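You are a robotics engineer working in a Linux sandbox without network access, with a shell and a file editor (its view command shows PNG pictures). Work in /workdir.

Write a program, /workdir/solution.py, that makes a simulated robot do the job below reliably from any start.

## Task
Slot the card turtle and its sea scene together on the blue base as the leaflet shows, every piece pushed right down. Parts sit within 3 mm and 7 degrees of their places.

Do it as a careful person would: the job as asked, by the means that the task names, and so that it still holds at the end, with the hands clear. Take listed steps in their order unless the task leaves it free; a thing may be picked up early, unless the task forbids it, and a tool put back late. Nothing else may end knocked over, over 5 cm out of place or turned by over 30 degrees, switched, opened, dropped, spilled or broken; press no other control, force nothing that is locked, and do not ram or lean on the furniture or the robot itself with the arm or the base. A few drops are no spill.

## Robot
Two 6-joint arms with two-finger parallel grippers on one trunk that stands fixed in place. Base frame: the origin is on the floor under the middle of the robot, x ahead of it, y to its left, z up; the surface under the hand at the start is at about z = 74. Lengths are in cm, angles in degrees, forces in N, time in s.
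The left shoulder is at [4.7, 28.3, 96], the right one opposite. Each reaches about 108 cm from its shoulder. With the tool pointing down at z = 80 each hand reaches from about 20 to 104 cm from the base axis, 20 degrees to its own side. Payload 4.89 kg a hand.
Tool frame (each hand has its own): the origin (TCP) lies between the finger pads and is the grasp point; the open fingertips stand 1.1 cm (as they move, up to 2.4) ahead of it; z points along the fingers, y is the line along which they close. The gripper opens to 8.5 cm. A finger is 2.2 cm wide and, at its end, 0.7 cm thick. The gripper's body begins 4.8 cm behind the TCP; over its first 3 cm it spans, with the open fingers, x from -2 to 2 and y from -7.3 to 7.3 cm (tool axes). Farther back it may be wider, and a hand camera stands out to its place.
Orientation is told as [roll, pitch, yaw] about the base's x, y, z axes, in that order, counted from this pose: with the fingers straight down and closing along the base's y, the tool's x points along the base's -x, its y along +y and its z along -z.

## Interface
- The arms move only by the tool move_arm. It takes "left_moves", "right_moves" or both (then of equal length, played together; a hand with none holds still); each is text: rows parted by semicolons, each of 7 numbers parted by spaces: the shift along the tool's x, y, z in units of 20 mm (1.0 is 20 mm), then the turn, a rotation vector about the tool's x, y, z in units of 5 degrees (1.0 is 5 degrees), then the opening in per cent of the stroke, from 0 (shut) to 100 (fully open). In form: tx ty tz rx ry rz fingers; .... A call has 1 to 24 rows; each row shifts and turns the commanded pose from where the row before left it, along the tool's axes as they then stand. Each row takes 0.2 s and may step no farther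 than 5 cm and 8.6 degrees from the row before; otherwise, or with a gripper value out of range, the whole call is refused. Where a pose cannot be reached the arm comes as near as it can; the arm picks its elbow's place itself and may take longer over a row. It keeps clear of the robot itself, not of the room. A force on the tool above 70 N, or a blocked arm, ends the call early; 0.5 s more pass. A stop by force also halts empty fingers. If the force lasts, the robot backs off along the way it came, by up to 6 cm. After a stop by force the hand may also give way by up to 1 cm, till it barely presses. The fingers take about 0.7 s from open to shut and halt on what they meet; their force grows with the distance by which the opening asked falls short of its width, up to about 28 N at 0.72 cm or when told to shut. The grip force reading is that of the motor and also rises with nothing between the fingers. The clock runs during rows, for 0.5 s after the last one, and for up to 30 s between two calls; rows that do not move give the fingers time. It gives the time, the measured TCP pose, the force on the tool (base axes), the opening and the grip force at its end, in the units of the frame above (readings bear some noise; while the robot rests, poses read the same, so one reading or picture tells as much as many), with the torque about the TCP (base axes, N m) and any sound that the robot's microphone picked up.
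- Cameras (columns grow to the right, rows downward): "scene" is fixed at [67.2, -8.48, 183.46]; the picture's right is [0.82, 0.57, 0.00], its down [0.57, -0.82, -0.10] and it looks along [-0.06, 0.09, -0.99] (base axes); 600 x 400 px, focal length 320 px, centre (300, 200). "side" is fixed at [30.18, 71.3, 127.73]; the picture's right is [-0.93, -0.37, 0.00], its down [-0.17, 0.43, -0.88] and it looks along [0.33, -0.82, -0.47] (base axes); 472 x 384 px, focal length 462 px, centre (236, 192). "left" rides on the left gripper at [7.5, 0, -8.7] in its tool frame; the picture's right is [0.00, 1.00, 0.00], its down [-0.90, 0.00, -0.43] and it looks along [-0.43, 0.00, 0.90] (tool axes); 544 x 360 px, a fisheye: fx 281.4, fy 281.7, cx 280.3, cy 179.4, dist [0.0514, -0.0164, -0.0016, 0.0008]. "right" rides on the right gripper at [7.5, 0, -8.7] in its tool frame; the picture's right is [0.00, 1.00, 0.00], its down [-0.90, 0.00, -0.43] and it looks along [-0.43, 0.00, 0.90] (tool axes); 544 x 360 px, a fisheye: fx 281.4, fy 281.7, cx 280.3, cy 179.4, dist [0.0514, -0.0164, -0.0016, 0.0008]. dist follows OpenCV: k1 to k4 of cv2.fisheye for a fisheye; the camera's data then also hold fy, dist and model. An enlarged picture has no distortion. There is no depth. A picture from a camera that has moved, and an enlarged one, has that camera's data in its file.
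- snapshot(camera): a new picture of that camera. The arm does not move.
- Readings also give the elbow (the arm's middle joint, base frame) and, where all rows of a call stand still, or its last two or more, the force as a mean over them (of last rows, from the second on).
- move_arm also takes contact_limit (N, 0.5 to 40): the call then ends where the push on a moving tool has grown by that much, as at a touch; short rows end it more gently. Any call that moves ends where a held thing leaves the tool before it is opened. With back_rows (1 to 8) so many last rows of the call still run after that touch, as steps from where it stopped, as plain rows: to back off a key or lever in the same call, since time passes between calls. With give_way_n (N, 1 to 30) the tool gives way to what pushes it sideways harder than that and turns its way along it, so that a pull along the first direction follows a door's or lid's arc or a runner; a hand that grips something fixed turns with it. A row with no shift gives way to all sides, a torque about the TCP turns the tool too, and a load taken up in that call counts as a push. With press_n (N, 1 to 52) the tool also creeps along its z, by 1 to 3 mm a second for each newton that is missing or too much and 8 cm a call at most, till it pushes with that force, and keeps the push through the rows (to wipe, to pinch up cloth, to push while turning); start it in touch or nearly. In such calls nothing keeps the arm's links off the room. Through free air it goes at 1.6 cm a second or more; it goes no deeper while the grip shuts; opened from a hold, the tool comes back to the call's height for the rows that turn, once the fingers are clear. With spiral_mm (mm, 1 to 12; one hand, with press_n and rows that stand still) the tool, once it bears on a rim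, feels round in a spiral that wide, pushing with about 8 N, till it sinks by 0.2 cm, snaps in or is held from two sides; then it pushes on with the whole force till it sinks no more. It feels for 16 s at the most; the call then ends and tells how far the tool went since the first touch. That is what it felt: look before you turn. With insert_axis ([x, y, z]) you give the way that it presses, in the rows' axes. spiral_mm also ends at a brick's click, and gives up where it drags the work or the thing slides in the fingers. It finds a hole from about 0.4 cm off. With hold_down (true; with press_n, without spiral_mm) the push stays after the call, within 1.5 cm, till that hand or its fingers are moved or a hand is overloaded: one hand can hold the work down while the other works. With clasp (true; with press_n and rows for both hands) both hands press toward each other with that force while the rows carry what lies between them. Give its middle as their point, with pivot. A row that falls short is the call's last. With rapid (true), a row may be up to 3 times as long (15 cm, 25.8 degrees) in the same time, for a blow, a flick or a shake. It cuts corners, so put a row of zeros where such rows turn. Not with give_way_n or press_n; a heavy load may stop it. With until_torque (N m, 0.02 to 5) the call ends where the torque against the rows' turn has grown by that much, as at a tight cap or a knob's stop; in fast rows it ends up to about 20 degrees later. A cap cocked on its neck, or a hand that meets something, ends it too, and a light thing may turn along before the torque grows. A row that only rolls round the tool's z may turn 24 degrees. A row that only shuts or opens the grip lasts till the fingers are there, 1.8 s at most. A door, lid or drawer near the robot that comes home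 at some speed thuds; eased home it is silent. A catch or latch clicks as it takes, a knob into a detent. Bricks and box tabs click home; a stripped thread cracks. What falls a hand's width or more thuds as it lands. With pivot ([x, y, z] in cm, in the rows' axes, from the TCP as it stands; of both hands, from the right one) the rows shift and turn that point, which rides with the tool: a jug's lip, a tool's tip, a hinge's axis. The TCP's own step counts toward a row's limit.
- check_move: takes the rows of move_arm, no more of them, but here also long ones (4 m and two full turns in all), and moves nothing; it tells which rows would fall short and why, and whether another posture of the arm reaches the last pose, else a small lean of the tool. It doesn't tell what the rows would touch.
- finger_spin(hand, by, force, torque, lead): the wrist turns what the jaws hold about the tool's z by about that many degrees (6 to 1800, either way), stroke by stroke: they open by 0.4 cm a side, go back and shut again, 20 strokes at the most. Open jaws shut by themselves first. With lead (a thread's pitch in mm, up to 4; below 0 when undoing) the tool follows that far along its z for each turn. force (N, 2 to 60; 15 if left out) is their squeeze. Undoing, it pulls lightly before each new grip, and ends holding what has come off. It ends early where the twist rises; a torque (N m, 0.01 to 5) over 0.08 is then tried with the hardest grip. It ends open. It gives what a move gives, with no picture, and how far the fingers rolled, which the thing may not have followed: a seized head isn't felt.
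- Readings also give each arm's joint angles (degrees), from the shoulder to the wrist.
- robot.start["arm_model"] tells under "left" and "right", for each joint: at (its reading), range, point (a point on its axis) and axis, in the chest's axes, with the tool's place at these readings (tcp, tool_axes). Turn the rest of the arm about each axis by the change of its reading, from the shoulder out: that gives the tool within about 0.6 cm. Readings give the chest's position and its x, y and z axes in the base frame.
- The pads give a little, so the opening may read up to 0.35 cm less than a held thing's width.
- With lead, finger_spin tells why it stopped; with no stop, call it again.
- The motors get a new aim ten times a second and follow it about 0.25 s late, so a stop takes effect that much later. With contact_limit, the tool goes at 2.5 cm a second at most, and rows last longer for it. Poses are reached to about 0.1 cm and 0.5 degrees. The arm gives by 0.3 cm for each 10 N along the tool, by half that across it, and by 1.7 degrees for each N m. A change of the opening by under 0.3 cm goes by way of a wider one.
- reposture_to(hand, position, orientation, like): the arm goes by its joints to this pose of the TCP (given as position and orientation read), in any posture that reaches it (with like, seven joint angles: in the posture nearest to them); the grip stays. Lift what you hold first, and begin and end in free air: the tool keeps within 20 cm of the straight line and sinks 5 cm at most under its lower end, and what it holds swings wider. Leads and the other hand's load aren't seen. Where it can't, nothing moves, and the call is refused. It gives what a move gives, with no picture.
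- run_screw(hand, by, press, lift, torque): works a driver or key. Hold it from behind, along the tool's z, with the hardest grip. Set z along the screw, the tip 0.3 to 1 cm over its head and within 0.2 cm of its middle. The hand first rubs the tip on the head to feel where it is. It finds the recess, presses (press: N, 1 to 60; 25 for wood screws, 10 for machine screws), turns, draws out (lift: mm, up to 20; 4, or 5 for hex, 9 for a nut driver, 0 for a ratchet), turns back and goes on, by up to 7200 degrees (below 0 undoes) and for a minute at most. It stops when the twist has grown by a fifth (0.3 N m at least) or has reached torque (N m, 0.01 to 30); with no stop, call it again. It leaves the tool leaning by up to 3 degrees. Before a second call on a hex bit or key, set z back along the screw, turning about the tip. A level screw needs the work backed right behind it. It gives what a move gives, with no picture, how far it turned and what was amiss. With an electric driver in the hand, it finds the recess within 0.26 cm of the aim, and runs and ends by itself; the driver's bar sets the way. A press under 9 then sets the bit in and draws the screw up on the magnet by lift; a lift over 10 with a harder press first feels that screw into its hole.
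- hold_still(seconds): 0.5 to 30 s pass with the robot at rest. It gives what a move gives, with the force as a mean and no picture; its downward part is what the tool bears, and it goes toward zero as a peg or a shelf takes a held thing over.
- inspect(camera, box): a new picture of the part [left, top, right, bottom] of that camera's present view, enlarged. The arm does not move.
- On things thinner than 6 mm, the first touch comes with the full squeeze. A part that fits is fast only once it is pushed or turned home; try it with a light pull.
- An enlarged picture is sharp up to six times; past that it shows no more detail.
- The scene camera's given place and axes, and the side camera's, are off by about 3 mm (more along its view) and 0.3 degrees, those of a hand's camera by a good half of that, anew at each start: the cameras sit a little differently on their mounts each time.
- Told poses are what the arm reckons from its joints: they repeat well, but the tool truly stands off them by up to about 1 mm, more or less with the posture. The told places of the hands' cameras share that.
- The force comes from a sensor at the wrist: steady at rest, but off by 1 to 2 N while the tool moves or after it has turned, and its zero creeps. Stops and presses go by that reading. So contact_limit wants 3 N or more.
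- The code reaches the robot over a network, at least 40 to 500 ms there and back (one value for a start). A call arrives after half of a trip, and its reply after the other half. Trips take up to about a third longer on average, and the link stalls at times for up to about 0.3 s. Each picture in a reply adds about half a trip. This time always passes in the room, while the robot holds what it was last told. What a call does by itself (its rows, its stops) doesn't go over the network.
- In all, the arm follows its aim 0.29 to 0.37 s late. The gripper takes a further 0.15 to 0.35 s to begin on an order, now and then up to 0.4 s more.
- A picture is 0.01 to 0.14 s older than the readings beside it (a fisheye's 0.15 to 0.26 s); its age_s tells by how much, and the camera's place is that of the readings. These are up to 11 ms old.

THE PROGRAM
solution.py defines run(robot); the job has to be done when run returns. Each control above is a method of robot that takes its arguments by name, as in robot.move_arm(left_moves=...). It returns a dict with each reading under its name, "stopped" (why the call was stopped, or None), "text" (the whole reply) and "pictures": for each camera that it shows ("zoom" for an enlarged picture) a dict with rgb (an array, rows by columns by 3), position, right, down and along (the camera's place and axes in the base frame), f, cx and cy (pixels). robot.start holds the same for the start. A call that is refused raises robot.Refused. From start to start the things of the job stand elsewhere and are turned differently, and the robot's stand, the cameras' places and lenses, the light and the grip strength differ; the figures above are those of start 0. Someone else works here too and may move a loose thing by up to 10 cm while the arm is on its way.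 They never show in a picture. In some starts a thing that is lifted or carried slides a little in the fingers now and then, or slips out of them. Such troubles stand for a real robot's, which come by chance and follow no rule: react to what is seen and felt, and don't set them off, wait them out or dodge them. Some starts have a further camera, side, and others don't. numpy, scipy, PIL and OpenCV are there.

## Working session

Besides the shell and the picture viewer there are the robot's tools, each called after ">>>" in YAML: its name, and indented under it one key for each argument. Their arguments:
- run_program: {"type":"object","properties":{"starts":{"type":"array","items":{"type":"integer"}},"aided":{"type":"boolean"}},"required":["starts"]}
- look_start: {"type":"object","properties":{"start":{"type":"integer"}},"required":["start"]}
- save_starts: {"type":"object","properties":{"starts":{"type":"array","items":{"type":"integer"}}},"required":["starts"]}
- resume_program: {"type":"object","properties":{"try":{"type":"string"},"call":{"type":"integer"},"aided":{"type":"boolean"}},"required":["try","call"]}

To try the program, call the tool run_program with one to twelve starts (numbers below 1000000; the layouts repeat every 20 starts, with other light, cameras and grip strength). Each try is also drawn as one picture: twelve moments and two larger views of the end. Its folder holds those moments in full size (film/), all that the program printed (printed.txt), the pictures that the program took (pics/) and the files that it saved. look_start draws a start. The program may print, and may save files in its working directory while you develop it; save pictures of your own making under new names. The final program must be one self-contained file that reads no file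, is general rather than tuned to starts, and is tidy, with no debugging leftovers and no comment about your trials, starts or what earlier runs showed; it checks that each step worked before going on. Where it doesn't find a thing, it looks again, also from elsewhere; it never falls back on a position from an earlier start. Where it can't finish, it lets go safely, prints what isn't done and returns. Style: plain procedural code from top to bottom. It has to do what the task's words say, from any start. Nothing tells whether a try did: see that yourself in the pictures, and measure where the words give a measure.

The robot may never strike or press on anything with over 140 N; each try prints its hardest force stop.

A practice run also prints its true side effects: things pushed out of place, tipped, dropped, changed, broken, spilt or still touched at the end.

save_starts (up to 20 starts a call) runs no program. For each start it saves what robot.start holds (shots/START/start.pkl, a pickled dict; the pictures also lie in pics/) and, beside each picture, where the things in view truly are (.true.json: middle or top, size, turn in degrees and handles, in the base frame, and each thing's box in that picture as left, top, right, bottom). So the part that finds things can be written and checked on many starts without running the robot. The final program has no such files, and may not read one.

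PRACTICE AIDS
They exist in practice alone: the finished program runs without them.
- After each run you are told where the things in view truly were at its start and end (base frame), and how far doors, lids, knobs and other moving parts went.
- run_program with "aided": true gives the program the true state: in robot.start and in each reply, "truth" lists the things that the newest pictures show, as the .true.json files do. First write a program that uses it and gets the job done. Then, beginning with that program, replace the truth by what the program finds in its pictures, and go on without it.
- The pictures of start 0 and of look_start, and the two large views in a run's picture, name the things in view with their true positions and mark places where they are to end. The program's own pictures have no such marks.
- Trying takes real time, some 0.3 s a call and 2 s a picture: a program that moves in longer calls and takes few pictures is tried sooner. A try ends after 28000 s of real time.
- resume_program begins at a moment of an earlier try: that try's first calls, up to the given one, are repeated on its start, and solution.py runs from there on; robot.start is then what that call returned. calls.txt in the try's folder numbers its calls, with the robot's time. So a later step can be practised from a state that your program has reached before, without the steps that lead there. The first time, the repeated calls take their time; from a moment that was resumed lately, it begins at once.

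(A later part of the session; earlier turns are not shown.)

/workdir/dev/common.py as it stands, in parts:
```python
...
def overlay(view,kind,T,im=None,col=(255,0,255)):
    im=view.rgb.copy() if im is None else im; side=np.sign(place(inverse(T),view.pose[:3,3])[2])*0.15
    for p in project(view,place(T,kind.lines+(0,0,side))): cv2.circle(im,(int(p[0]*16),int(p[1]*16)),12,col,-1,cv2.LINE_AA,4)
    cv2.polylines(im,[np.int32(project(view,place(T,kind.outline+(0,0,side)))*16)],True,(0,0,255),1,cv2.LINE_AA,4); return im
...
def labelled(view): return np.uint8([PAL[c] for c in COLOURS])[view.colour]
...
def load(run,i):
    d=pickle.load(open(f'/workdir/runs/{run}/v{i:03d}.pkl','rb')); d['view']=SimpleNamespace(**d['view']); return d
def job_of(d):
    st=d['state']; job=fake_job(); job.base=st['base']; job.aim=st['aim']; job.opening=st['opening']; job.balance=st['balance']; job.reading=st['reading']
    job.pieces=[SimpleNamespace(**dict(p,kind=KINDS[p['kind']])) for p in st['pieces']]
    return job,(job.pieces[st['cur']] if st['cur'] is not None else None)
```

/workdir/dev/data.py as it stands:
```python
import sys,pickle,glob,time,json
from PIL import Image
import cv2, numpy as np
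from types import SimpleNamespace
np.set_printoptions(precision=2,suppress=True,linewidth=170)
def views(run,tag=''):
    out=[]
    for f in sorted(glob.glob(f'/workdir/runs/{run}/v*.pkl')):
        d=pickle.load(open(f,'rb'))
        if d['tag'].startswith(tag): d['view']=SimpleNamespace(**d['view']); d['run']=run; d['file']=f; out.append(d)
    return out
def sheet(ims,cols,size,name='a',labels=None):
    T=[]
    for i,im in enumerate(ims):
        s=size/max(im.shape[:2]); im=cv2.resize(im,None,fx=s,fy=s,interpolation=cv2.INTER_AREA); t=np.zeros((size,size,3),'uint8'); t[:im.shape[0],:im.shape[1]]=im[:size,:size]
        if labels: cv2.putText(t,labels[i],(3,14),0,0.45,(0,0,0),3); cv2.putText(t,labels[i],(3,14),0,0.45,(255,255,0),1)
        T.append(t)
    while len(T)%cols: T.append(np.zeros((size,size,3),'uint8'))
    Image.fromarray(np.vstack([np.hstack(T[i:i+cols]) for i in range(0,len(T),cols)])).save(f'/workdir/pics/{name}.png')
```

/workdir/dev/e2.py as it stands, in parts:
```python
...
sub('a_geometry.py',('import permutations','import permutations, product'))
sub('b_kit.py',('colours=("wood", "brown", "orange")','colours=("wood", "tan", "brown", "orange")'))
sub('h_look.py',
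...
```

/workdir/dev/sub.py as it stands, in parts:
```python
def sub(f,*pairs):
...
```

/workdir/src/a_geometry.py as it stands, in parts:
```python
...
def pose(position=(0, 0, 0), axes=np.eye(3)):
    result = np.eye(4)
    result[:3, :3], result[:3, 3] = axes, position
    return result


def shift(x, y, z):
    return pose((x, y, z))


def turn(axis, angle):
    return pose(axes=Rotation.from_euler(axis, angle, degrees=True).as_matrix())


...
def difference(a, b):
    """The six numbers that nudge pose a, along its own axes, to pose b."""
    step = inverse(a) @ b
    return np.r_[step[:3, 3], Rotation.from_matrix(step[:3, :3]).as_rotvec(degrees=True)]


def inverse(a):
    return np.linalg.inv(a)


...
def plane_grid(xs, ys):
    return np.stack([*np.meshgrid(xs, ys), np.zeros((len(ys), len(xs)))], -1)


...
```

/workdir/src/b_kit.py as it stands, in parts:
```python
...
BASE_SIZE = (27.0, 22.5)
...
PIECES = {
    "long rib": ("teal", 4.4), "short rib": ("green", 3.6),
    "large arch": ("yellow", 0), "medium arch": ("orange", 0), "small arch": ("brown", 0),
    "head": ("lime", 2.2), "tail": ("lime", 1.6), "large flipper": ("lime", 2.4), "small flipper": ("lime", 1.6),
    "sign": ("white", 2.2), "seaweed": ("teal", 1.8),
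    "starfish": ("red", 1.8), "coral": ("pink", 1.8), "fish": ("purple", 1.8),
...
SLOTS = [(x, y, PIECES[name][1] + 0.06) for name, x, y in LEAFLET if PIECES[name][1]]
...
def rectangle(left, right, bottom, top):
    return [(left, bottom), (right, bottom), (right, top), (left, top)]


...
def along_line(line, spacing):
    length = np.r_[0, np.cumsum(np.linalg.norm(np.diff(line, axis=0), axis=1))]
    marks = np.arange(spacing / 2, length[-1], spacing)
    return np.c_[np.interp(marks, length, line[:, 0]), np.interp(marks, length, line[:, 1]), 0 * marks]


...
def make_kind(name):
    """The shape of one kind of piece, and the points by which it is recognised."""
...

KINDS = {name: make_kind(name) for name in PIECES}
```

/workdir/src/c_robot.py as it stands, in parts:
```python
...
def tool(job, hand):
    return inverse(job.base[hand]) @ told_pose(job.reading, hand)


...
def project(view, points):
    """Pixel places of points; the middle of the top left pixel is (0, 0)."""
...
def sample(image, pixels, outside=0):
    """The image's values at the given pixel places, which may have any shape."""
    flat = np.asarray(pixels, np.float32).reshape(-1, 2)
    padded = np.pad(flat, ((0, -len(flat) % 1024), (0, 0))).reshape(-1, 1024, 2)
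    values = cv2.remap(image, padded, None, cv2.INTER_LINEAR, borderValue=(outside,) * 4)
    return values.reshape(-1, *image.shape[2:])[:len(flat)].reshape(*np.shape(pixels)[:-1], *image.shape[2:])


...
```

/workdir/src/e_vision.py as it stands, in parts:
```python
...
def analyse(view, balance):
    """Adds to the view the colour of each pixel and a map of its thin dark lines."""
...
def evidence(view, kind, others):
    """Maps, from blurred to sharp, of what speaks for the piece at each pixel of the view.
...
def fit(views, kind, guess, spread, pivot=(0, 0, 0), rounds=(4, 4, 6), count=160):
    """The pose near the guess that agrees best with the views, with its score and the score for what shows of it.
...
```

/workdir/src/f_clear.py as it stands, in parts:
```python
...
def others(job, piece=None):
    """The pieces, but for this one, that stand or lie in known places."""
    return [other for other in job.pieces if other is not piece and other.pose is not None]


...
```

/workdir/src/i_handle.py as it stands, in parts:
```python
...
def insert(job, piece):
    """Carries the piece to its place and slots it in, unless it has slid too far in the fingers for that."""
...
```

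```bash
cd /workdir && cat src/e_vision.py src/h_look.py
```

```text
# ---------------------------------------------------------------- recognising the pieces

BASE_BLUE = (92, 152, 198)  # every picture is balanced so that the base has this colour
# Hues as (log red/green, log blue/yellow). Paler prints on a piece count as no colour in particular.
HUES = [
    ("teal", -0.82, 0.37), ("green", -0.57, -0.33), ("lime", -0.29, -0.54), ("lime", -0.31, -0.38),
    ("yellow", 0.1, -1.05), ("orange", 0.45, -0.97), ("orange", 0.28, -0.7), ("brown", 0.34, -0.45), ("red", 0.87, -0.5),
    ("pink", 0.4, -0.04), ("purple", 0.29, 0.4), ("white", -0.02, 0), ("wood", 0.11, -0.3), ("wood", 0.17, -0.42),
    ("blue", -0.47, 0.48), ("blue", -0.6, 0.58), ("pale", -0.55, 0.22), ("pale", -0.43, -0.5), ("pale", 0.04, -0.6),
    ("pale", -0.7, 0.8), ("tan", 0.22, -0.5),
]
ALIKE = [{"green", "lime"}, {"yellow", "orange", "brown"}, {"red", "pink"}]  # the light between the pieces may mix these up
SURE = 0.45  # the least quality of a fit that counts as the piece
PLAIN = 0.18  # the score of a fit that ends the search for a lost piece
FAR = 200.0
COLOURS = ["dark"] + [hue[0] for hue in HUES]


def analyse(view, balance):
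    """Adds to the view the colour of each pixel and a map of its thin dark lines."""
    level = np.log(cv2.GaussianBlur(np.float32(view.rgb), (0, 0), 0.9) * np.float32(balance) + 8)
    a, b = level[..., 0] - level[..., 1], level[..., 2] - level[..., :2].mean(-1)
    view.colour = 1 + np.argmin([(a - x) ** 2 + 0.5 * (b - y) ** 2 for _, x, y in HUES], 0)
    view.colour[(level.max(-1) < 3.7) | (has_colour(view, "white") & (level.mean(-1) < 4.75))] = 0
    # The light from the base makes the brown card look like wood, but there is no wood in front of the base.
    on_base = covered_by(view, along_line(np.array(rectangle(-13, 13, -11, 11) + [(-13, -11)]), 2))
    view.colour[on_base & has_colour(view, "wood")] = COLOURS.index("brown")
    grey = np.log(cv2.GaussianBlur(np.float32(view.rgb).max(-1), (0, 0), 0.7) + 8)
    darker = cv2.morphologyEx(grey, cv2.MORPH_BLACKHAT, cv2.getStructuringElement(cv2.MORPH_ELLIPSE, (7, 7)))
    view.lines = np.maximum(darker - 0.03, 0)


def likeness(kind, other):
    """How far the other kind's paint may pass for this kind's, from 0 to 1."""
    colours, others_colours = set(kind.paints[0].colours), set(other.paints[0].colours)
    return 1.0 if colours & others_colours else 0.65 * any(group & colours and group & others_colours for group in ALIKE)


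def has_colour(view, *names):
    return np.isin(COLOURS, names)[view.colour]


def covered_by(view, *outlines):
    """The pixels inside the outlines, with a little to spare."""
    mask = np.zeros(view.rgb.shape[:2], np.uint8)
    for outline in outlines:
        corners = [np.int32(np.clip(project(view, outline), -9000, 9000))]
        cv2.fillPoly(mask, corners, 1)
        cv2.polylines(mask, corners, True, 1, 7)
    return mask > 0


def distances(view, piece):
    """For each pixel how far ahead of the camera the piece is; far away where it is not."""
    local, lens, result = inverse(view.pose) @ piece.pose, view.lens, np.full(view.rgb.shape[:2], FAR, np.float32)
    rows, columns = np.nonzero(covered_by(view, *(place(piece.pose, piece.kind.outline + (0, 0, z)) for z in (-CARD / 2, CARD / 2))))
    rays = np.c_[columns - lens["cx"], rows - lens["cy"], np.full(len(rows), lens["f"])] / lens["f"]
    depths = place(local, piece.kind.outline)[:, 2].clip(1)
    result[rows, columns] = 1 / np.clip(rays @ local[:3, 2] / (local[:3, 3] @ local[:3, 2]), 1 / depths.max(), 1 / depths.min())
    return result


def evidence(view, kind, others):
    """Maps, from blurred to sharp, of what speaks for the piece at each pixel of the view.

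    The layers are: how far one can see there, past the fingers and the other known pieces; its printed
    lines; and each of its paints (+1) against the background (-1).
    """
    sight = np.float32(FAR * ~ndimage.binary_opening(has_colour(view, "dark"), iterations=3))
    near = cv2.dilate(np.uint8(has_colour(view, kind.colour)), np.ones((9, 9))) > 0
    lines = near * np.minimum(view.lines / max(0.08, np.percentile(view.lines[near], 97) if near.any() else 0), 1.2)
    background, doubt = has_colour(view, "wood", "blue", "white"), np.zeros_like(sight)
    for piece in others:
        ahead, alike = distances(view, piece), likeness(kind, piece.kind)
        sight, doubt = np.minimum(sight, ahead), np.maximum(doubt, alike * (ahead < FAR))
        if alike < 1:
            background |= (ahead < FAR) & has_colour(view, piece.kind.colour)
    layers = [lines / (1 + doubt)]
    for paint in kind.paints:
        brush = np.ones((1 + 2 * int(paint.gaps * view.lens["f"] / 60),) * 2)
        own = cv2.morphologyEx(np.uint8(has_colour(view, *paint.colours)), cv2.MORPH_CLOSE, brush) > 0
        layers.append(np.where(own, 1 - doubt, -1.0 * background))
    maps = [np.dstack([sight, cv2.GaussianBlur(np.float32(np.dstack([layers[0] * gain, *layers[1:]])), (0, 0), blur)])
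            for blur, gain in ((4, 2), (2, 1.5), (0.8, 1))]
    return SimpleNamespace(pose=view.pose, lens=view.lens, maps=maps)


def match(views, sharpness, kind, poses, stride=1):
    """For each of the poses: a score for how well the piece agrees with the views, and how much of it shows."""
    groups = [kind.lines, *(paint.inside for paint in kind.paints), *(paint.ring for paint in kind.paints)]
    groups, poses = [points[::stride] for points in groups], np.float32(poses)
    where = np.float32(np.concatenate(groups)) @ poses[:, :3, :3].transpose(0, 2, 1) + poses[:, None, :3, 3]
    sunk = ground(where) - where[..., 2]
    score, visible = np.zeros((2, len(poses)))
    for view in views:
        to_camera = np.float32(view.pose[:3, 3]) - where
        direction = to_camera.mean(1)
        facing = (direction * poses[:, :3, 2]).sum(1) / np.linalg.norm(direction, axis=1)
        face = np.float32(np.sign(facing) * CARD / 2)[:, None, None] * poses[:, None, :3, 2]
        values = sample(view.maps[sharpness], project(view, where + face))
        shown = (sunk < 0.05) & (values[..., 0] > -to_camera @ np.float32(view.pose[:3, 2]) - 0.4)
        lines, *parts = np.split(values * shown[..., None], np.cumsum([len(points) for points in groups[:-1]]), 1)
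        count = len(kind.paints)
        colour = sum(parts[i][..., 2 + i].mean(1) - parts[count + i][..., 2 + i].clip(0).mean(1) for i in range(count))
        score += np.abs(facing) * (colour / count + 1.5 * lines[..., 1].mean(1))
        visible += np.abs(facing) * shown.mean(1)
    # Only what stands in a slot reaches into the tray.
    too_deep = (sunk.max(1) - 0.6 - poses[:, 2, 1].clip(0) ** 4).clip(0)
    return score / len(views) - 0.2 * too_deep, visible / len(views)


def nudges(sixes):
    result = np.tile(np.eye(4), (len(sixes), 1, 1))
    result[:, :3, 3] = sixes[:, :3]
    result[:, :3, :3] = Rotation.from_rotvec(sixes[:, 3:], degrees=True).as_matrix()
    return result


def fit(views, kind, guess, spread, pivot=(0, 0, 0), rounds=(4, 4, 6), count=160):
    """The pose near the guess that agrees best with the views, with its score and the score for what shows of it.

    The spread tells how far off the guess may be along and about the piece's own axes at the pivot.
    """
    random = np.random.default_rng(0)
    before, after = guess @ shift(*pivot), shift(*-np.asarray(pivot, float))
    mean, scatter = np.zeros(6), np.eye(6)
    for sharpness in np.repeat([0, 1, 2], rounds):
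        tries = np.r_[[mean], random.multivariate_normal(mean, scatter, count)]
        scores = match(views, sharpness, kind, before @ nudges(tries * spread) @ after)[0]
        best = tries[np.argsort(0.001 * (tries ** 2).sum(1) - scores)[:count // 8]]
        scatter = 0.25 * scatter + 0.75 * (best - mean).T @ (best - mean) / len(best)
        mean = best.mean(0)
    result = before @ nudge(mean * spread) @ after
    (score,), (visible,) = match(views, 2, kind, result[None])
    return SimpleNamespace(kind=kind, pose=result, score=score, quality=score / max(visible, 0.15))


def best_fits(views, kind, poses, spread, count):
    """Fits from the most promising of many poses, the best first."""
    for stride, keep in ((6, 2000), (1, 300)):
        scores = np.concatenate([match(views, 0, kind, part, stride)[0] for part in np.array_split(poses, 12)])
        poses = poses[np.argsort(-scores)[:keep]]
    fits, corners = [], box_around(kind.outline.min(0), kind.outline.max(0))
    while len(fits) < count and len(poses):
        fits.append(fit(views, kind, poses[0], spread, kind.middle))
        for tried in (poses[0], fits[-1].pose):
            poses = poses[np.abs((poses - tried)[:, :3] @ np.c_[corners, np.ones(8)].T).max((1, 2)) > 1.5]
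    return sorted(fits, key=lambda found: -found.score)


def coloured_spots(views, low, high, count, random):
    """Random points between the corners low and high at which the views agree on the piece's colour."""
    spots = np.float32(random.uniform(low, high, (400000, 3)))
    spots = spots[spots[:, 2] > ground(spots)]
    votes = np.mean([sample(view.maps[1], project(view, spots))[:, 2].clip(0) for view in views], 0, dtype=float) ** 5 + 1e-12
    return spots[random.choice(len(spots), count, p=votes / votes.sum())]


def poses_at(spots, kind, poses, random):
    """The poses, each shifted so that some coloured point of the piece lies at its spot."""
    marks = random.choice(kind.paints[0].inside, len(spots))
    poses[:, :3, 3] = spots - np.einsum("nij,nj->ni", poses[:, :3, :3], marks)
    return poses


def find_standing(views, kind, low, high):
    """Fits of a piece that stands in a slot of a rack, facing either way."""
    random = np.random.default_rng(0)
    poses = random.choice([UPRIGHT, turn("z", 180) @ UPRIGHT][:2 - kind.symmetric], 12000)
    poses = poses_at(coloured_spots(views, low, high, len(poses), random), kind, poses, random)
    poses[:, 2, 3] = 0 if kind.tab else -GROOVE_DEPTH
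    return best_fits(views, kind, poses, (0.3, 0, 0.3, 0.7, 0.7, 0), 3)


def find_fallen(views, kind, low, high, count=8):
    """The best fit of a piece that may stand, lean or lie in any way."""
    random = np.random.default_rng(0)
    poses = np.tile(np.eye(4), (90000, 1, 1))
    poses[:, :3, :3] = Rotation.random(len(poses), random).as_matrix()
    flat = np.c_[random.choice([0, 180], 15000), random.uniform(0, 360, 15000)]
    poses[:15000, :3, :3] = Rotation.from_euler("xz", flat, degrees=True).as_matrix()
    poses[15000:18000] = random.choice([turn("z", angle) @ UPRIGHT for angle in (0, 90, 180, 270)], 3000)
    poses = poses_at(coloured_spots(views, low, high, len(poses), random), kind, poses, random)
    found = best_fits(views, kind, poses, (0.4, 0.4, 0.4, 8, 8, 8), count)[0]
    return fit(views, kind, found.pose, (0.15, 0.15, 0.15, 3, 3, 3), kind.middle, rounds=(0, 3, 9))


def find_in_racks(racks, wanted, known):
    """The wanted pieces that stand in the racks, each given by its views and corners; the clearest is taken first."""
    wanted, found, best = list(wanted), [], {}
    while wanted:
        for name, side in sorted(set(product(wanted, racks)) - set(best)):
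            views, low, high = racks[side]
            best[name, side] = find_standing([evidence(view, KINDS[name], known + found) for view in views], KINDS[name], low, high)
        spots = [piece.pose[:3, 3] for piece in known + found]
        fits = [(one, side) for name, side in product(wanted, racks) for one in best[name, side]
                if one.quality > SURE and all(np.linalg.norm(one.pose[:3, 3] - spot) > 4 for spot in spots)]
        if not fits:
            break
        clearest, its_side = max(fits, key=lambda entry: entry[0].score)
        found.append(clearest)
        wanted.remove(clearest.kind.name)
        best = {(name, side): fits for (name, side), fits in best.items() if side != its_side or not likeness(KINDS[name], clearest.kind)}
    return found


# ---------------------------------------------------------------- looking for the pieces

AROUND = [(0, 22), (80, 20), (-70, 12), (130, 10), (0, -12), (40, 0)]  # yaw and lean of views from all sides


def hand_for(spot):
    return "left" if spot[0] < 0 else "right"


def middle_of(piece):
    return place(piece.pose, piece.kind.middle)


def frame_for(kind, at, spare=1.0):
    """Points that a picture of the piece at that pose has to take in."""
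    return place(at, box_around(kind.outline.min(0) - spare, kind.outline.max(0) + spare))


def look(job, hand, points):
    view = photograph(job, hand, points)
    analyse(view, job.balance[hand])
    return view


def look_at(job, hand, piece, at, spare=1.0):
    return evidence(look(job, hand, frame_for(piece.kind, at, spare)), piece.kind, others(job, piece))


def go_to_view(job, hand, target, choices, opening=STROKE):
    """Takes the hand to the first of the views that is open to it, and tells whether there was one."""
    for distance, yaw, lean, above in choices:
        goal = viewpoint(job, hand, target, distance, SIDE[hand] * yaw, lean, above)
        if np.abs(aim(job, hand) - goal).max() < 0.3:
            return True
        if in_reach(job, hand, goal) and is_clear(goal, hand_boxes(opening), obstacles(job, hand)):
            try:
                travel(job, hand, goal, opening)
                return True
            except Trouble as trouble:
                print("Looking from elsewhere: %s" % trouble)
    return False


def upright(at):
    """The pose without its lean."""
    return shift(*at[:3, 3]) @ turn("z", np.degrees(np.arctan2(at[1, 0], at[0, 0]))) @ UPRIGHT


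def laid_flat(at, pivot):
    """The pose, turned about a point until the card is level."""
    level = Rotation.align_vectors([(0, 0, 1)], [at[:3, 2] * np.sign(at[2, 2])])[0].as_matrix()
    return pose(pivot, level) @ shift(*-pivot) @ at


def survey(job):
    """Finds the pieces in the racks and gives each the nearest place that is meant for its kind."""
    wanted, found = [name for name, _, _ in LEAFLET], []
    for yaw, lean in ((0, 20), (25, 28), (-25, 12)):
        racks = {}
        for hand in HANDS if wanted else ():
            centres = [np.array([29 * SIDE[hand], y, 2]) for y in (-10, 0, 10)]
            views = [look(job, hand, box_around(centre - (13, 3, 2), centre + (13, 3, 2))) for centre in centres
                     if go_to_view(job, hand, centre, [(34, yaw, lean, 10)])]
            if views:
                racks[hand] = (views, centres[0] - (12, 4, 2), centres[-1] + (12, 4, 10))
        for one in find_in_racks(racks, wanted, found):
            found.append(one)
            wanted.remove(one.kind.name)
    for name in PIECES:
        pieces = [piece for piece in job.pieces if piece.kind.name == name]
        poses = [upright(one.pose) for one in found if one.kind.name == name]
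        order = min(permutations(pieces, len(poses)),
                    key=lambda order: sum(np.linalg.norm((piece.place - at)[:2, 3]) for piece, at in zip(order, poses)))
        for piece, at in zip(order, poses):
            piece.pose, piece.home, piece.last, piece.standing = at, at, at[:2, 3], True


def find_in_slot(job, piece):
    """Has a close look at a piece that should stand in its rack, and tells whether it does."""
    hand = hand_for(middle_of(piece))
    if not go_to_view(job, hand, middle_of(piece), [(28, yaw, 22, 12) for yaw in (0, 20, 40)], READY):
        return False
    found = fit([look_at(job, hand, piece, piece.pose)], piece.kind, piece.pose, (0.3, 0, 0.3, 1, 0.7, 0))
    if found.quality < SURE or np.any(np.abs(difference(piece.home, found.pose)) > (0.5, 0.5, 0.5, 6, 4, 4)):
        return False
    piece.pose = upright(found.pose)
    return True


def search_around(job, piece, centre, radius, distance, count):
    """The best fit of the piece within the radius of a point, from several sides; None if it is out of sight."""
    hand, views = hand_for(centre), []
    low, high = np.r_[centre[:2] - radius, TABLE], np.r_[centre[:2] + radius, 11]
    park(job, OTHER[hand])
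    for yaw, lean in AROUND:
        if len(views) < count and go_to_view(job, hand, centre, [(distance, yaw, lean, 12)]):
            sphere = centre + radius * np.r_[np.eye(3), -np.eye(3)]
            views.append(evidence(look(job, hand, sphere), piece.kind, others(job, piece)))
    if len(views) < 2:
        return None
    found = find_fallen(views, piece.kind, low, high)
    # Standing in a slot and lying flat are the likeliest ways to come to rest, so they win a near tie.
    guesses = [(at, (0.2, 0.3, 0.1, 2, 1, 2)) for at in (piece.home, piece.place)
               if at is not None and np.linalg.norm(at[:2, 3] - centre[:2]) < radius]
    if abs(found.pose[2, 2]) > 0.98:
        guesses.append((laid_flat(found.pose, middle_of(found)), (0.15, 0.15, 0.1, 0, 0, 2)))
    likely = max((fit(views, piece.kind, at, spread) for at, spread in guesses), key=lambda one: one.score, default=found)
    return likely if likely.score > 0.95 * found.score else found


def clearance(kind, at):
    """How far the card's middle plane keeps above the tray and the table."""
    points = place(at, kind.cloud)
    return (points[:, 2] - ground(points, 0.2)).min()


def is_supported(job, piece, at):
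    """Whether the piece could rest at that pose."""
    return min(clearance(piece.kind, at), cKDTree(obstacles(job, but=piece)).query(place(at, piece.kind.cloud))[0].min()) < 0.9


def hunt(job, piece, everywhere):
    """Finds a piece however it lies: first where it was last, then, unless it is plain there, all over the tray."""
    finds, radius = [], 2.5 + np.linalg.norm(piece.kind.outline - piece.kind.middle, axis=1).max()
    for spot in [piece.last, *((x, y) for y in (0, 14, -14) for x in (-29, 0, 29))]:
        rough = search_around(job, piece, np.r_[spot, 1], 16, 38, 3)
        if rough and rough.quality > 0.7 * SURE:
            close = search_around(job, piece, middle_of(rough), radius, 29, 4)
            finds += [close] if close and close.quality > SURE and is_supported(job, piece, close.pose) else []
        if finds and finds[-1].score > PLAIN and not everywhere:
            break
    if not finds:
        raise Trouble("it is nowhere to be seen")
    found = max(finds, key=lambda one: one.score)
    # What has fallen rests on the tray or the table.
    afloat = clearance(piece.kind, found.pose) - CARD / 2 * abs(found.pose[2, 2])
    piece.pose, piece.last = shift(0, 0, -afloat * (abs(afloat) < 0.35 and abs(found.pose[2, 2]) > 0.3)) @ found.pose, middle_of(found)[:2]
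    piece.standing = piece.home is not None and misplacement(piece, piece.home)[0] < 0.4


def misplacement(piece, wanted):
    """How far the piece is from a pose, with 22 degrees counted as 1 cm, and that pose as nearly turned as may be."""
    centre, results = shift(*piece.kind.middle), []
    for at in (wanted, wanted @ turn("y", 180))[:1 + piece.kind.symmetric]:
        error = difference(at @ centre, piece.pose @ centre)
        results.append((max(np.linalg.norm(error[:3]), np.linalg.norm(error[3:]) / 22), at))
    return min(results, key=lambda result: result[0])


def is_in_slot(piece):
    """Whether the piece is in its place, though it may lean or stand proud."""
    error = difference(misplacement(piece, piece.place)[1], piece.pose)
    return np.all(np.abs(error) < (0.7, 0.7 if piece.kind.tab else 3.8, 0.7, 12, 12, 12))


def watch(job, hand, piece, choice=0):
    """Takes the free hand to where it sees the piece's face just above its place."""
    target = piece.place[:3, 3] + (0, 0, hover_height(piece.kind) + piece.kind.middle[1] - 0.5)
    yaws = (35, 20, 50) if piece.kind.tab else (75, 60, 90)
    return go_to_view(job, hand, target, [(distance, yaw, 20, -14) for yaw in yaws[choice:] for distance in (34, 38)])


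def observe(job, piece):
    """Has the free hand see how the piece sits in the fingers, and tells whether it could."""
    holder, kind, random = tool(job, piece.hand), piece.kind, np.random.default_rng(0)
    expected, pads = holder @ inverse(piece.grip.pose), place(piece.grip.pose, (0, 0, 1.4))
    views = [look_at(job, OTHER[piece.hand], piece, expected, 2)]
    found = fit(views, kind, expected, (0.4, 0.8, 0, 0, 0, 6), pads)
    turns = nudges(random.uniform(-1, 1, (12000, 6)) * (2.5, 2.5, 0, 0, 0, 180))
    turns[::2] = turns[::2] @ turn("y", 180)
    other_way = best_fits(views, kind, expected @ shift(*pads) @ turns @ shift(*-pads), (0.3, 0.3, 0, 0, 0, 5), 2)[0]
    if other_way.score > found.score + 0.1:
        found = other_way
    if found.quality < SURE:
        return False
    # The slot that a piece came from tells its place in the fingers better than a picture does, unless it has slid.
    if not piece.standing or np.any(np.abs(difference(expected, found.pose)[[0, 1, 5]]) > (0.3, 0.25, 1.5)):
        piece.grip = SimpleNamespace(pose=inverse(found.pose) @ holder, width=CARD)
    return True


def looks_seated(piece, views):
    found = fit(views, piece.kind, piece.place, (0.2, 0.3, 0, 2, 0, 2))
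    return found.quality > SURE and misplacement(found, piece.place)[0] < SEATED
```

```bash
cd /workdir && cat > /tmp/t1.py <<'E'
exec(open('/workdir/dev/common.py').read())
ims=[]
for i in (18,19,20):
    d=load('025_start39',i); job,p=job_of(d); im=d['view'].rgb.copy()
    print(i,d['tag'],d['hand'],im.shape,{k:v for k,v in job.reading.items() if 'force' in k or 'moment' in k or 'opening' in k})
    if p.hand:
        T=tool(job,p.hand)@inverse(p.grip.pose); im=overlay(d['view'],p.kind,T); print(tool(job,p.hand).round(2), p.grip.pose.round(2))
    ims.append(cv2.resize(im,(600,600)))
cv2.imwrite('/tmp/a.png',np.hstack(ims)[...,::-1])
E
python /tmp/t1.py
```

```text
18 build find_in_slot left (544, 544, 3) {'left_wrist_force': [1.1, -0.1, -0.1], 'left_mean force': [1.2, 0.06, -0.21], 'left_moment': [0.04, 0.16, 0.03], 'left_opening': 1.73, 'left_grip_force': 0.1, 'right_wrist_force': [1.0, -0.5, 0.7], 'right_mean force': [1.05, -0.47, 0.54], 'right_moment': [0.07, 0.15, 0.03], 'right_opening': 8.51, 'right_grip_force': 0.1}
19 build insert observe right (544, 544, 3) {'left_wrist_force': [-3.0, -1.9, 20.5], 'left_mean force': [-3.36, -2.09, 20.53], 'left_moment': [0.17, 0.43, 0.05], 'left_opening': 0.35, 'left_grip_force': 16.2, 'right_wrist_force': [3.6, -0.5, -1.7], 'right_mean force': [3.56, -0.54, -2.04], 'right_moment': [0.15, 0.44, 0.13], 'right_opening': 8.51, 'right_grip_force': 0.0}
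[[-1.    0.    0.    0.09]
 [ 0.    1.    0.    2.96]
 [-0.    0.   -1.    8.  ]
 [ 0.    0.    0.    1.  ]] [[-1.   -0.    0.   -0.  ]
 [-0.    0.   -1.    4.99]
 [ 0.   -1.   -0.   -0.  ]
 [ 0.    0.    0.    1.  ]]
20 build insert observe left (544, 544, 3) {'left_wrist_force': [-0.7, -0.1, 2.1], 'left_mean force': [-0.92, -0.06, 2.08], 'left_moment': [0.07, -0.02, -0.02], 'left_opening': 8.48, 'left_grip_force': 0.1, 'right_wrist_force': [0.2, -0.3, -1.0], 'right_mean force': [-0.04, -0.28, -0.59], 'right_moment': [0.08, 0.01, -0.01], 'right_opening': 0.29, 'right_grip_force': 15.1}
[[ 0.86  0.   -0.5   5.43]
 [ 0.   -1.   -0.    3.01]
 [-0.5   0.   -0.86 12.51]
 [ 0.    0.    0.    1.  ]] [[ 0.87 -0.   -0.5   5.38]
 [-0.5  -0.   -0.87  3.32]
 [ 0.    1.   -0.    0.  ]
 [ 0.    0.    0.    1.  ]]
```

View /tmp/a.png

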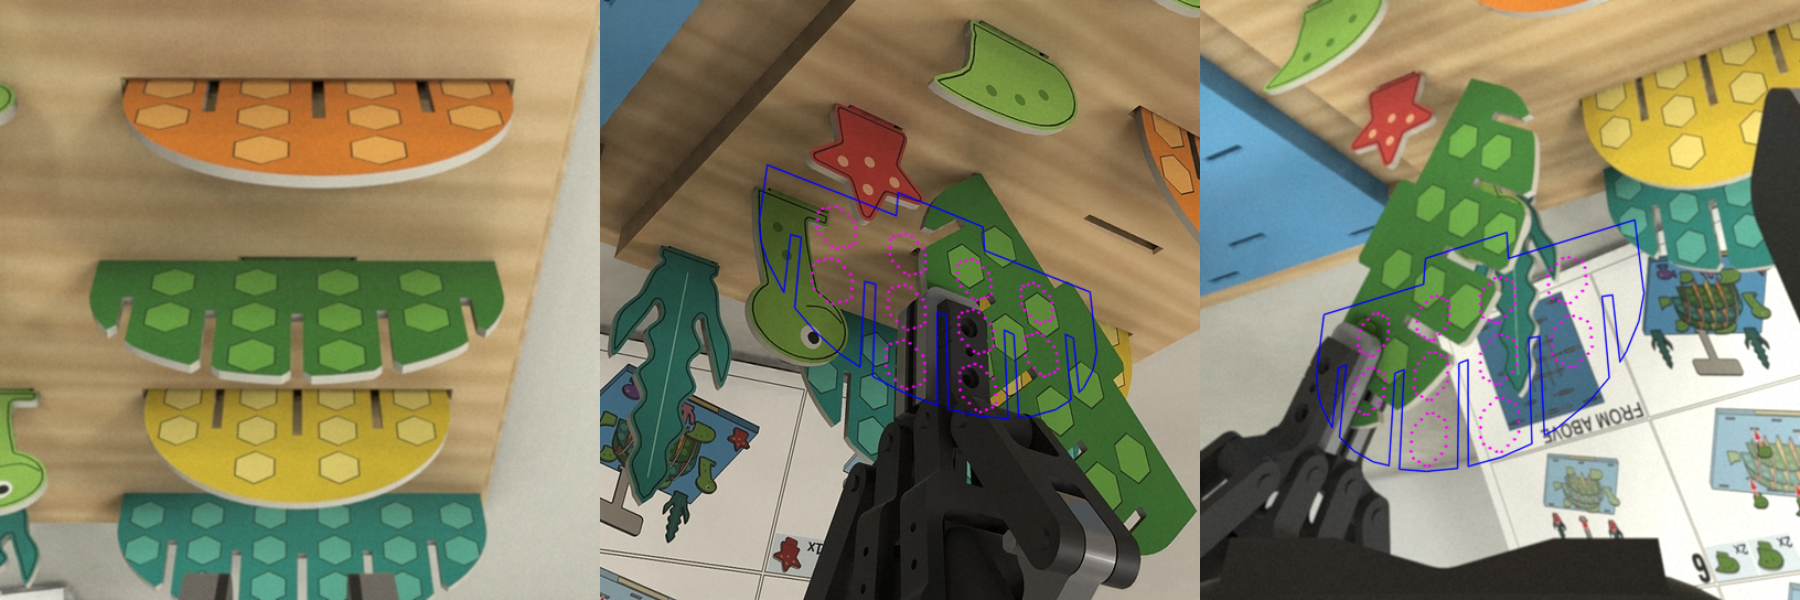

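```bash
cd /workdir && cat dev/odd.sh; for s in 26 29 30 31 32 33 34 35 36 37 38; do echo "--- $s"; grep -v -E "==|looks_seated|NOT SEATED|find_in_slot|^\.\.\.|^real|^All|survey missing \[\]|^ +[0-9]+ (left|right) \[" runs/025_start$s/printed.txt | cut -c1-150 | head -24; done
```

```text
#!/bin/bash
# prints the unusual lines of a run's log
grep -v "^\.\.\.\.\." /workdir/runs/$1/printed.txt | awk '/==/{h=$0; next} /fit looks_seated/{next} /fit (find_in_slot|observe).*q (1|2)\./{next} /NOT SEATED\? small flipper/{next} /pressed left -?0.[01].* False/{next} /survey missing \[\]|^ *[0-9]+ (left|right) \[/{next} {if(h){print h; h=""} print}' | sed -e 's/(array(//; s/  */ /g; s/ at \[[^]]*\]//; s/-0\. /0 /g; s/; the commanded pose.*\[/ [/' | cut -c1-${2:-190}
--- 26
 141   pressed left 0.62 False [ 0.03 -0.09 -0.62 -0.1   0.1   0.23]
 150   pressed left -0.07 True [ 0.02 -0.03  0.07 -0.1  -0.05 -0.27]
--- 29
 479   fit observe small arch [-0.22  0.12 -0.    0.   -0.   -0.45] q 1.96 s 1.38 v40
--- 30
 186   fit observe long rib [-0.07 -2.98 -0.   -0.    0.   -0.65] q 1.39 s 0.81 v22
 468   fit observe small arch [-0.21 -0.04  0.    0.    0.   -0.57] q 1.75 s 1.30 v40
 599   stop ['build', 'insert', 'travel'] right stopped in row 1 (right hand): the held thing left the tool; the commanded pose is now the [-4.52  7.3
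large flipper: it is not in the right hand
 629   search [10.48  6.54  1.  ] v51 q 1.44 s 0.38 mid [2.87 6.85 2.23] at [2.75 6.83 0.99] u[ 1.   -0.02 -0.  ] n[-0.02 -1.    0.02] []
 660   search [2.87 6.85 2.23] v55 q 2.13 s 0.55 mid [2.87 6.87 2.18] at [2.76 6.87 0.94] u[ 1.   -0.02  0.  ] n[-0.02 -1.    0.  ] []
 660   plan left cost 3.80 width 0.3 depth 1.40 lean 30 tip [ 2.39  2.86 -0.  ] ax [ 0.5  -0.87 -0.  ] open 2.0
 681   took [ 0.09 -0.01 -0.01  0.07  0.09 -0.09] 0.26 [0.3, -0.4, -0.4]
 901   fit observe seaweed [-0.04 -1.74  0.   -0.   -0.    0.05] q 1.70 s 1.02 v72
--- 31
 339   fit observe medium arch [ 0.23  0.03  0.   -0.    0.    0.44] q 1.92 s 1.40 v31
 695   fit observe small flipper [-0.07 -0.03  0.    0.   -0.   -3.65] q 2.09 s 0.51 v52
1084   search [ 10.6 -10.1   1. ] v83 q 1.14 s 0.31 mid [ 10.6  -10.27   1.31] at [ 10.65 -10.29  -0.03] u[ 1.   -0.01  0.  ] n[-0.01 -1.    0.01] []
1116   search [ 10.6  -10.27   1.31] v87 q 1.95 s 0.50 mid [ 10.59 -10.24   1.3 ] at [ 10.64 -10.25  -0.04] u[1. 0. 0.] n[ 0.   -1.    0.01] []
1181   search [ 10.59 -10.24   1.  ] v96 q 1.06 s 0.28 mid [ 10.6  -10.28   1.34] at [ 10.64 -10.3    0.  ] u[ 1. -0. -0.] n[-0.   -1.    0.01] []
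1214   search [ 10.6  -10.28   1.34] v100 q 1.94 s 0.51 mid [ 10.61 -10.23   1.32] at [ 10.66 -10.25  -0.02] u[1. 0. 0.] n[ 0.   -1.    0.01] []
--- 32
 549   fit observe small flipper [-0.02 -0.01  0.   -0.    0.   -3.24] q 2.30 s 0.55 v52
--- 33
 134   pressed left 0.92 False [-0.07  0.08 -0.92 -0.23  0.21 -0.13]
 136   off ['build', 'insert'] right [-0.07  2.92  7.99] [ 0.04 -0.    0.49 -0.2   0.1   0.  ]
 147   stop ['build', 'insert', 'press_home'] right stopped in row 14 (right hand): it sank and bears again, or is held from two sides; the co [-0.07 
 147   pressed left -0.09 True [-0.02 -0.01  0.09  0.67  0.11  0.07]
 546   fit observe large flipper [ 0.07 -1.22  0.    0.    0.    0.13] q 1.98 s 1.05 v51
 659   fit observe small flipper [-0.05  0.04  0.    0.    0.   -2.74] q 0.81 s 0.29 v61
--- 34
 130   pressed left 0.94 False [-0.05  0.12 -0.94 -0.15 -0.01 -0.1 ]
 132   off ['build', 'insert'] left [0.   3.12 7.99] [ 0.08 -0.04  0.45  0.7   0.2  -0.  ]
 140   stop ['build', 'insert', 'press_home'] left stopped in row 14 (left hand): it sank and bears again, or is held from two sides; the com [-0.08  
 140   pressed left -0.02 True [-0.06  0.05  0.03  0.65 -0.09 -0.1 ]
 568   fit observe small flipper [-0.04 -0.01 -0.   -0.    0.   -2.99] q 2.55 s 0.61 v54
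 642   fit observe small flipper [ 0.03  0.03  0.   -0.    0.   -1.82] q 0.66 s 0.23 v61
--- 35
 190   pressed left 0.92 False [-0.   -0.09 -0.92  0.09 -0.09 -0.09]
 199   pressed left -0.05 True [ 0.02  0.06  0.05  0.09  0.02 -0.09]
--- 36
 356   fit observe medium arch [-0.41 -0.47 -0.   -0.    0.   -4.07] q 1.94 s 1.46 v34
--- 37
 332   fit observe medium arch [ 0.21 -0.14 -0.   -0.    0.   -0.08] q 2.03 s 1.48 v35
 735   pressed left 0.94 False [-0.13  0.05 -0.94  0.51 -0.04 -0.37]
 743   pressed left -0.03 True [-0.02  0.07  0.03 -0.19  0.    0.13]
--- 38
 438   fit observe small arch [-0.21 -0.01  0.    0.   -0.   -0.18] q 1.86 s 1.33 v40
 889   fit observe fish [ 0.68  3.22  0.   -0.    0.   -2.86] q 0.00 s 0.00 v77
 894   meet [23.66 -0.    7.32] lean 29 taker tip [-1.91  1.32 -0.  ] [ 0.26 -0.97 -0.  ]
 914   handed over
```

```bash
cd /workdir && cat dev/sub.py && cat > /tmp/e1.py <<'E'
import sys; sys.path.insert(0,'/workdir/dev')
from sub import sub
sub('b_kit.py',
('''KINDS = {name: make_kind(name) for name in PIECES}
''','''def make_board():
    """The points by which the base is recognised: its blue top, its edge and its slots."""
    inner, outer = (along_line(np.array(rectangle(-x, x, -y, y) + [(-x, -y)]), 0.5) for x, y in np.array(BASE_SIZE) / 2 + [[-0.1], [0.1]])
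    paint = SimpleNamespace(colours=("blue",), inside=np.r_[inner, plane_grid(range(-12, 13, 2), range(-9, 10, 2)).reshape(-1, 3)],
                            ring=outer, gaps=0.5)
    slots = [along_line(np.array([(x - length / 2, y), (x + length / 2, y)]), 0.2) for x, y, length in SLOTS]
    return SimpleNamespace(colour="blue", paints=[paint], lines=np.concatenate(slots))


KINDS = {name: make_kind(name) for name in PIECES}
BOARD = make_board()
'''))
E
python /tmp/e1.py; cat > /tmp/t2.py <<'E'
exec(open('/workdir/dev/common.py').read())
import time
np.set_printoptions(precision=2,suppress=True,linewidth=200)
for run in ['025_start26','025_start31','025_start33','025_start37']:
    n=len(_g.glob('/workdir/runs/%s/v*.pkl'%run)); fin=load(run,n-1); jf,_=job_of(fin)
    for i in (0,1,2,6,7,8,n-1):
        d=load(run,i); job,p=job_of(d); v=d['view']; h=d['hand']
        if i<n-1:
            # final calibration
            f=load(run,12 if h=='left' else 16)['view']; me=inverse(f.told)@jf.base[h]@f.pose if load(run,12 if h=='left' else 16)['hand']==h else None
            v.pose=inverse(jf.base[h])@v.told@me
        analyse(v,jf.balance[h]); out=[]; t=time.time()
        for off in ((0,0,0),(6,-4,5)):
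            w=SimpleNamespace(**vars(v)); O=shift(off[0],off[1],0)@turn('z',off[2]); w.pose=O@v.pose
            ev=[evidence(w,BOARD,others(job) if i==n-1 else [])]
            r=fit(ev,BOARD,np.eye(4),(5,5,0,0,0,5),rounds=(10,4,6)); out.append((difference(O,r.pose)[[0,1,5]],round(float(r.quality),2)))
        print(run,i,h,v.pose[:3,3],out,'%.1fs'%(time.time()-t))
E
python /tmp/t2.py
```

```text
def sub(f,*pairs):
    f=f if '/' in f else '/workdir/src/'+f
    s=open(f).read()
    for a,b in pairs:
        if isinstance(a,tuple):
            i=s.index(a[0]); j=s.index(a[1],i) if a[1] else len(s); s=s[:i]+b+s[j:]
        else:
            assert a in s,(f,a); s=s.replace(a,b)
    open(f,'w').write(s)
025_start26 0 left [ 0.67 -3.16 33.02] [(array([-0.  , -0.01,  0.02]), 2.45), (array([-0.01, -0.01,  0.02]), 2.45)] 0.3s
025_start26 1 left [-3.08 -0.16 33.79] [(array([0.09, 0.04, 0.06]), 2.92), (array([0.09, 0.04, 0.06]), 2.92)] 0.3s
025_start26 2 left [-17.79 -10.33  29.48] [(array([-0.16, -0.11, -0.06]), 2.33), (array([-0.16, -0.11, -0.07]), 2.33)] 0.4s
025_start26 6 right [ 0.8  -3.09 33.62] [(array([-0.02, -0.02, -0.03]), 2.45), (array([-0.02, -0.02, -0.03]), 2.45)] 0.4s
025_start26 7 right [ 3.09  0.01 33.78] [(array([0.22, 0.04, 0.  ]), 2.62), (array([0.22, 0.04, 0.  ]), 2.62)] 0.4s
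025_start26 8 right [ 18.12 -10.44  29.29] [(array([ 0.24, -0.07,  0.02]), 2.28), (array([ 0.24, -0.07,  0.02]), 2.28)] 0.3s
025_start26 86 right [  0.13 -23.04  33.17] [(array([-0.02, -0.2 , -0.04]), 1.18), (array([-0.04, -0.22,  0.08]), 0.96)] 0.4s
025_start31 0 left [ 0.01 -2.68 33.86] [(array([ 0.07, -0.02, -0.  ]), 2.47), (array([ 0.07, -0.02, -0.01]), 2.47)] 0.4s
025_start31 1 left [-3.26 -0.18 33.89] [(array([0.03, 0.  , 0.01]), 3.07), (array([0.03, 0.  , 0.  ]), 3.07)] 0.4s
025_start31 2 left [-18.23 -10.71  29.31] [(array([-0.15, -0.1 , -0.07]), 2.28), (array([-0.15, -0.1 , -0.08]), 2.28)] 0.4s
025_start31 6 right [-0.13 -2.53 33.64] [(array([ 0.1 , -0.01, -0.02]), 2.38), (array([ 0.11, -0.01, -0.01]), 2.38)] 0.4s
025_start31 7 right [ 3.19 -0.08 33.82] [(array([ 0.21,  0.02, -0.05]), 2.96), (array([ 0.21,  0.02, -0.05]), 2.96)] 0.3s
025_start31 8 right [ 18.02 -10.5   29.43] [(array([ 0.23, -0.05, -0.01]), 2.32), (array([ 0.23, -0.05, -0.01]), 2.32)] 0.3s
025_start31 101 right [ -0.02 -22.94  33.29] [(array([-0.06, -0.35,  0.12]), 1.22), (array([-0.09, -0.35,  0.07]), 0.97)] 0.4s
025_start33 0 left [-0.01 -2.43 33.42] [(array([ 0.11,  0.03, -0.03]), 2.4), (array([ 0.11,  0.03, -0.03]), 2.4)] 0.3s
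025_start33 1 left [-3.08  0.45 33.91] [(array([ 0.01,  0.02, -0.01]), 3.04), (array([ 0.01,  0.02, -0.  ]), 3.04)] 0.3s
025_start33 2 left [-18.28 -10.32  29.25] [(array([-0.18, -0.09, -0.07]), 2.26), (array([-0.18, -0.09, -0.08]), 2.26)] 0.3s
025_start33 6 right [ 0.36 -2.21 33.82] [(array([-0.04, -0.01,  0.01]), 2.36), (array([-0.03, -0.  ,  0.  ]), 2.36)] 0.3s
025_start33 7 right [ 3.08  0.18 33.8 ] [(array([-0.01,  0.02,  0.  ]), 2.98), (array([-0.01,  0.02,  0.  ]), 2.98)] 0.3s
025_start33 8 right [ 18.32 -10.45  29.31] [(array([ 0.19, -0.07,  0.04]), 2.29), (array([ 0.19, -0.07,  0.05]), 2.29)] 0.3s
025_start33 85 right [  0.06 -23.43  33.52] [(array([-0.16, -0.35, -0.23]), 1.3), (array([-0.17, -0.33, -0.14]), 1.03)] 0.4sTraceback (most recent call last):
  File "/tmp/t2.py", line 11, in <module>
    v.pose=inverse(jf.base[h])@v.told@me
           ~~~~~~~~~~~~~~~~~~~~~~~~~~^~~
ValueError: matmul: Input operand 1 does not have enough dimensions (has 0, gufunc core with signature (n?,k),(k,m?)->(n?,m?) requires 1)
```

```bash
cd /workdir && cat > /tmp/t3.py <<'E'
exec(open('/workdir/dev/common.py').read())
ims=[]
for run,i in [('025_start26',7),('025_start31',6)]:
    n=len(_g.glob('/workdir/runs/%s/v*.pkl'%run)); jf,_=job_of(load(run,n-1))
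    d=load(run,i); v=d['view']; h=d['hand']; f=[x for x in (load(run,k) for k in range(12,18)) if x['hand']==h][0]['view']
    v.pose=inverse(jf.base[h])@v.told@inverse(f.told)@jf.base[h]@f.pose; analyse(v,jf.balance[h])
    g=project(v,plane_grid(np.arange(-16,16,0.04),np.arange(13,-13,-0.04)))
    row=[]
    for im in (v.rgb,labelled(v)):
        r=sample(im,g).copy(); cv2.rectangle(r,(int(2.5/0.04),int(1.75/0.04)),(int(29.5/0.04),int(24.25/0.04)),(255,0,255),1); row.append(r)
    ims.append(np.hstack(row))
cv2.imwrite('/tmp/a.png',np.vstack(ims)[...,::-1])
E
python /tmp/t3.py
```

```text
(no output)
```

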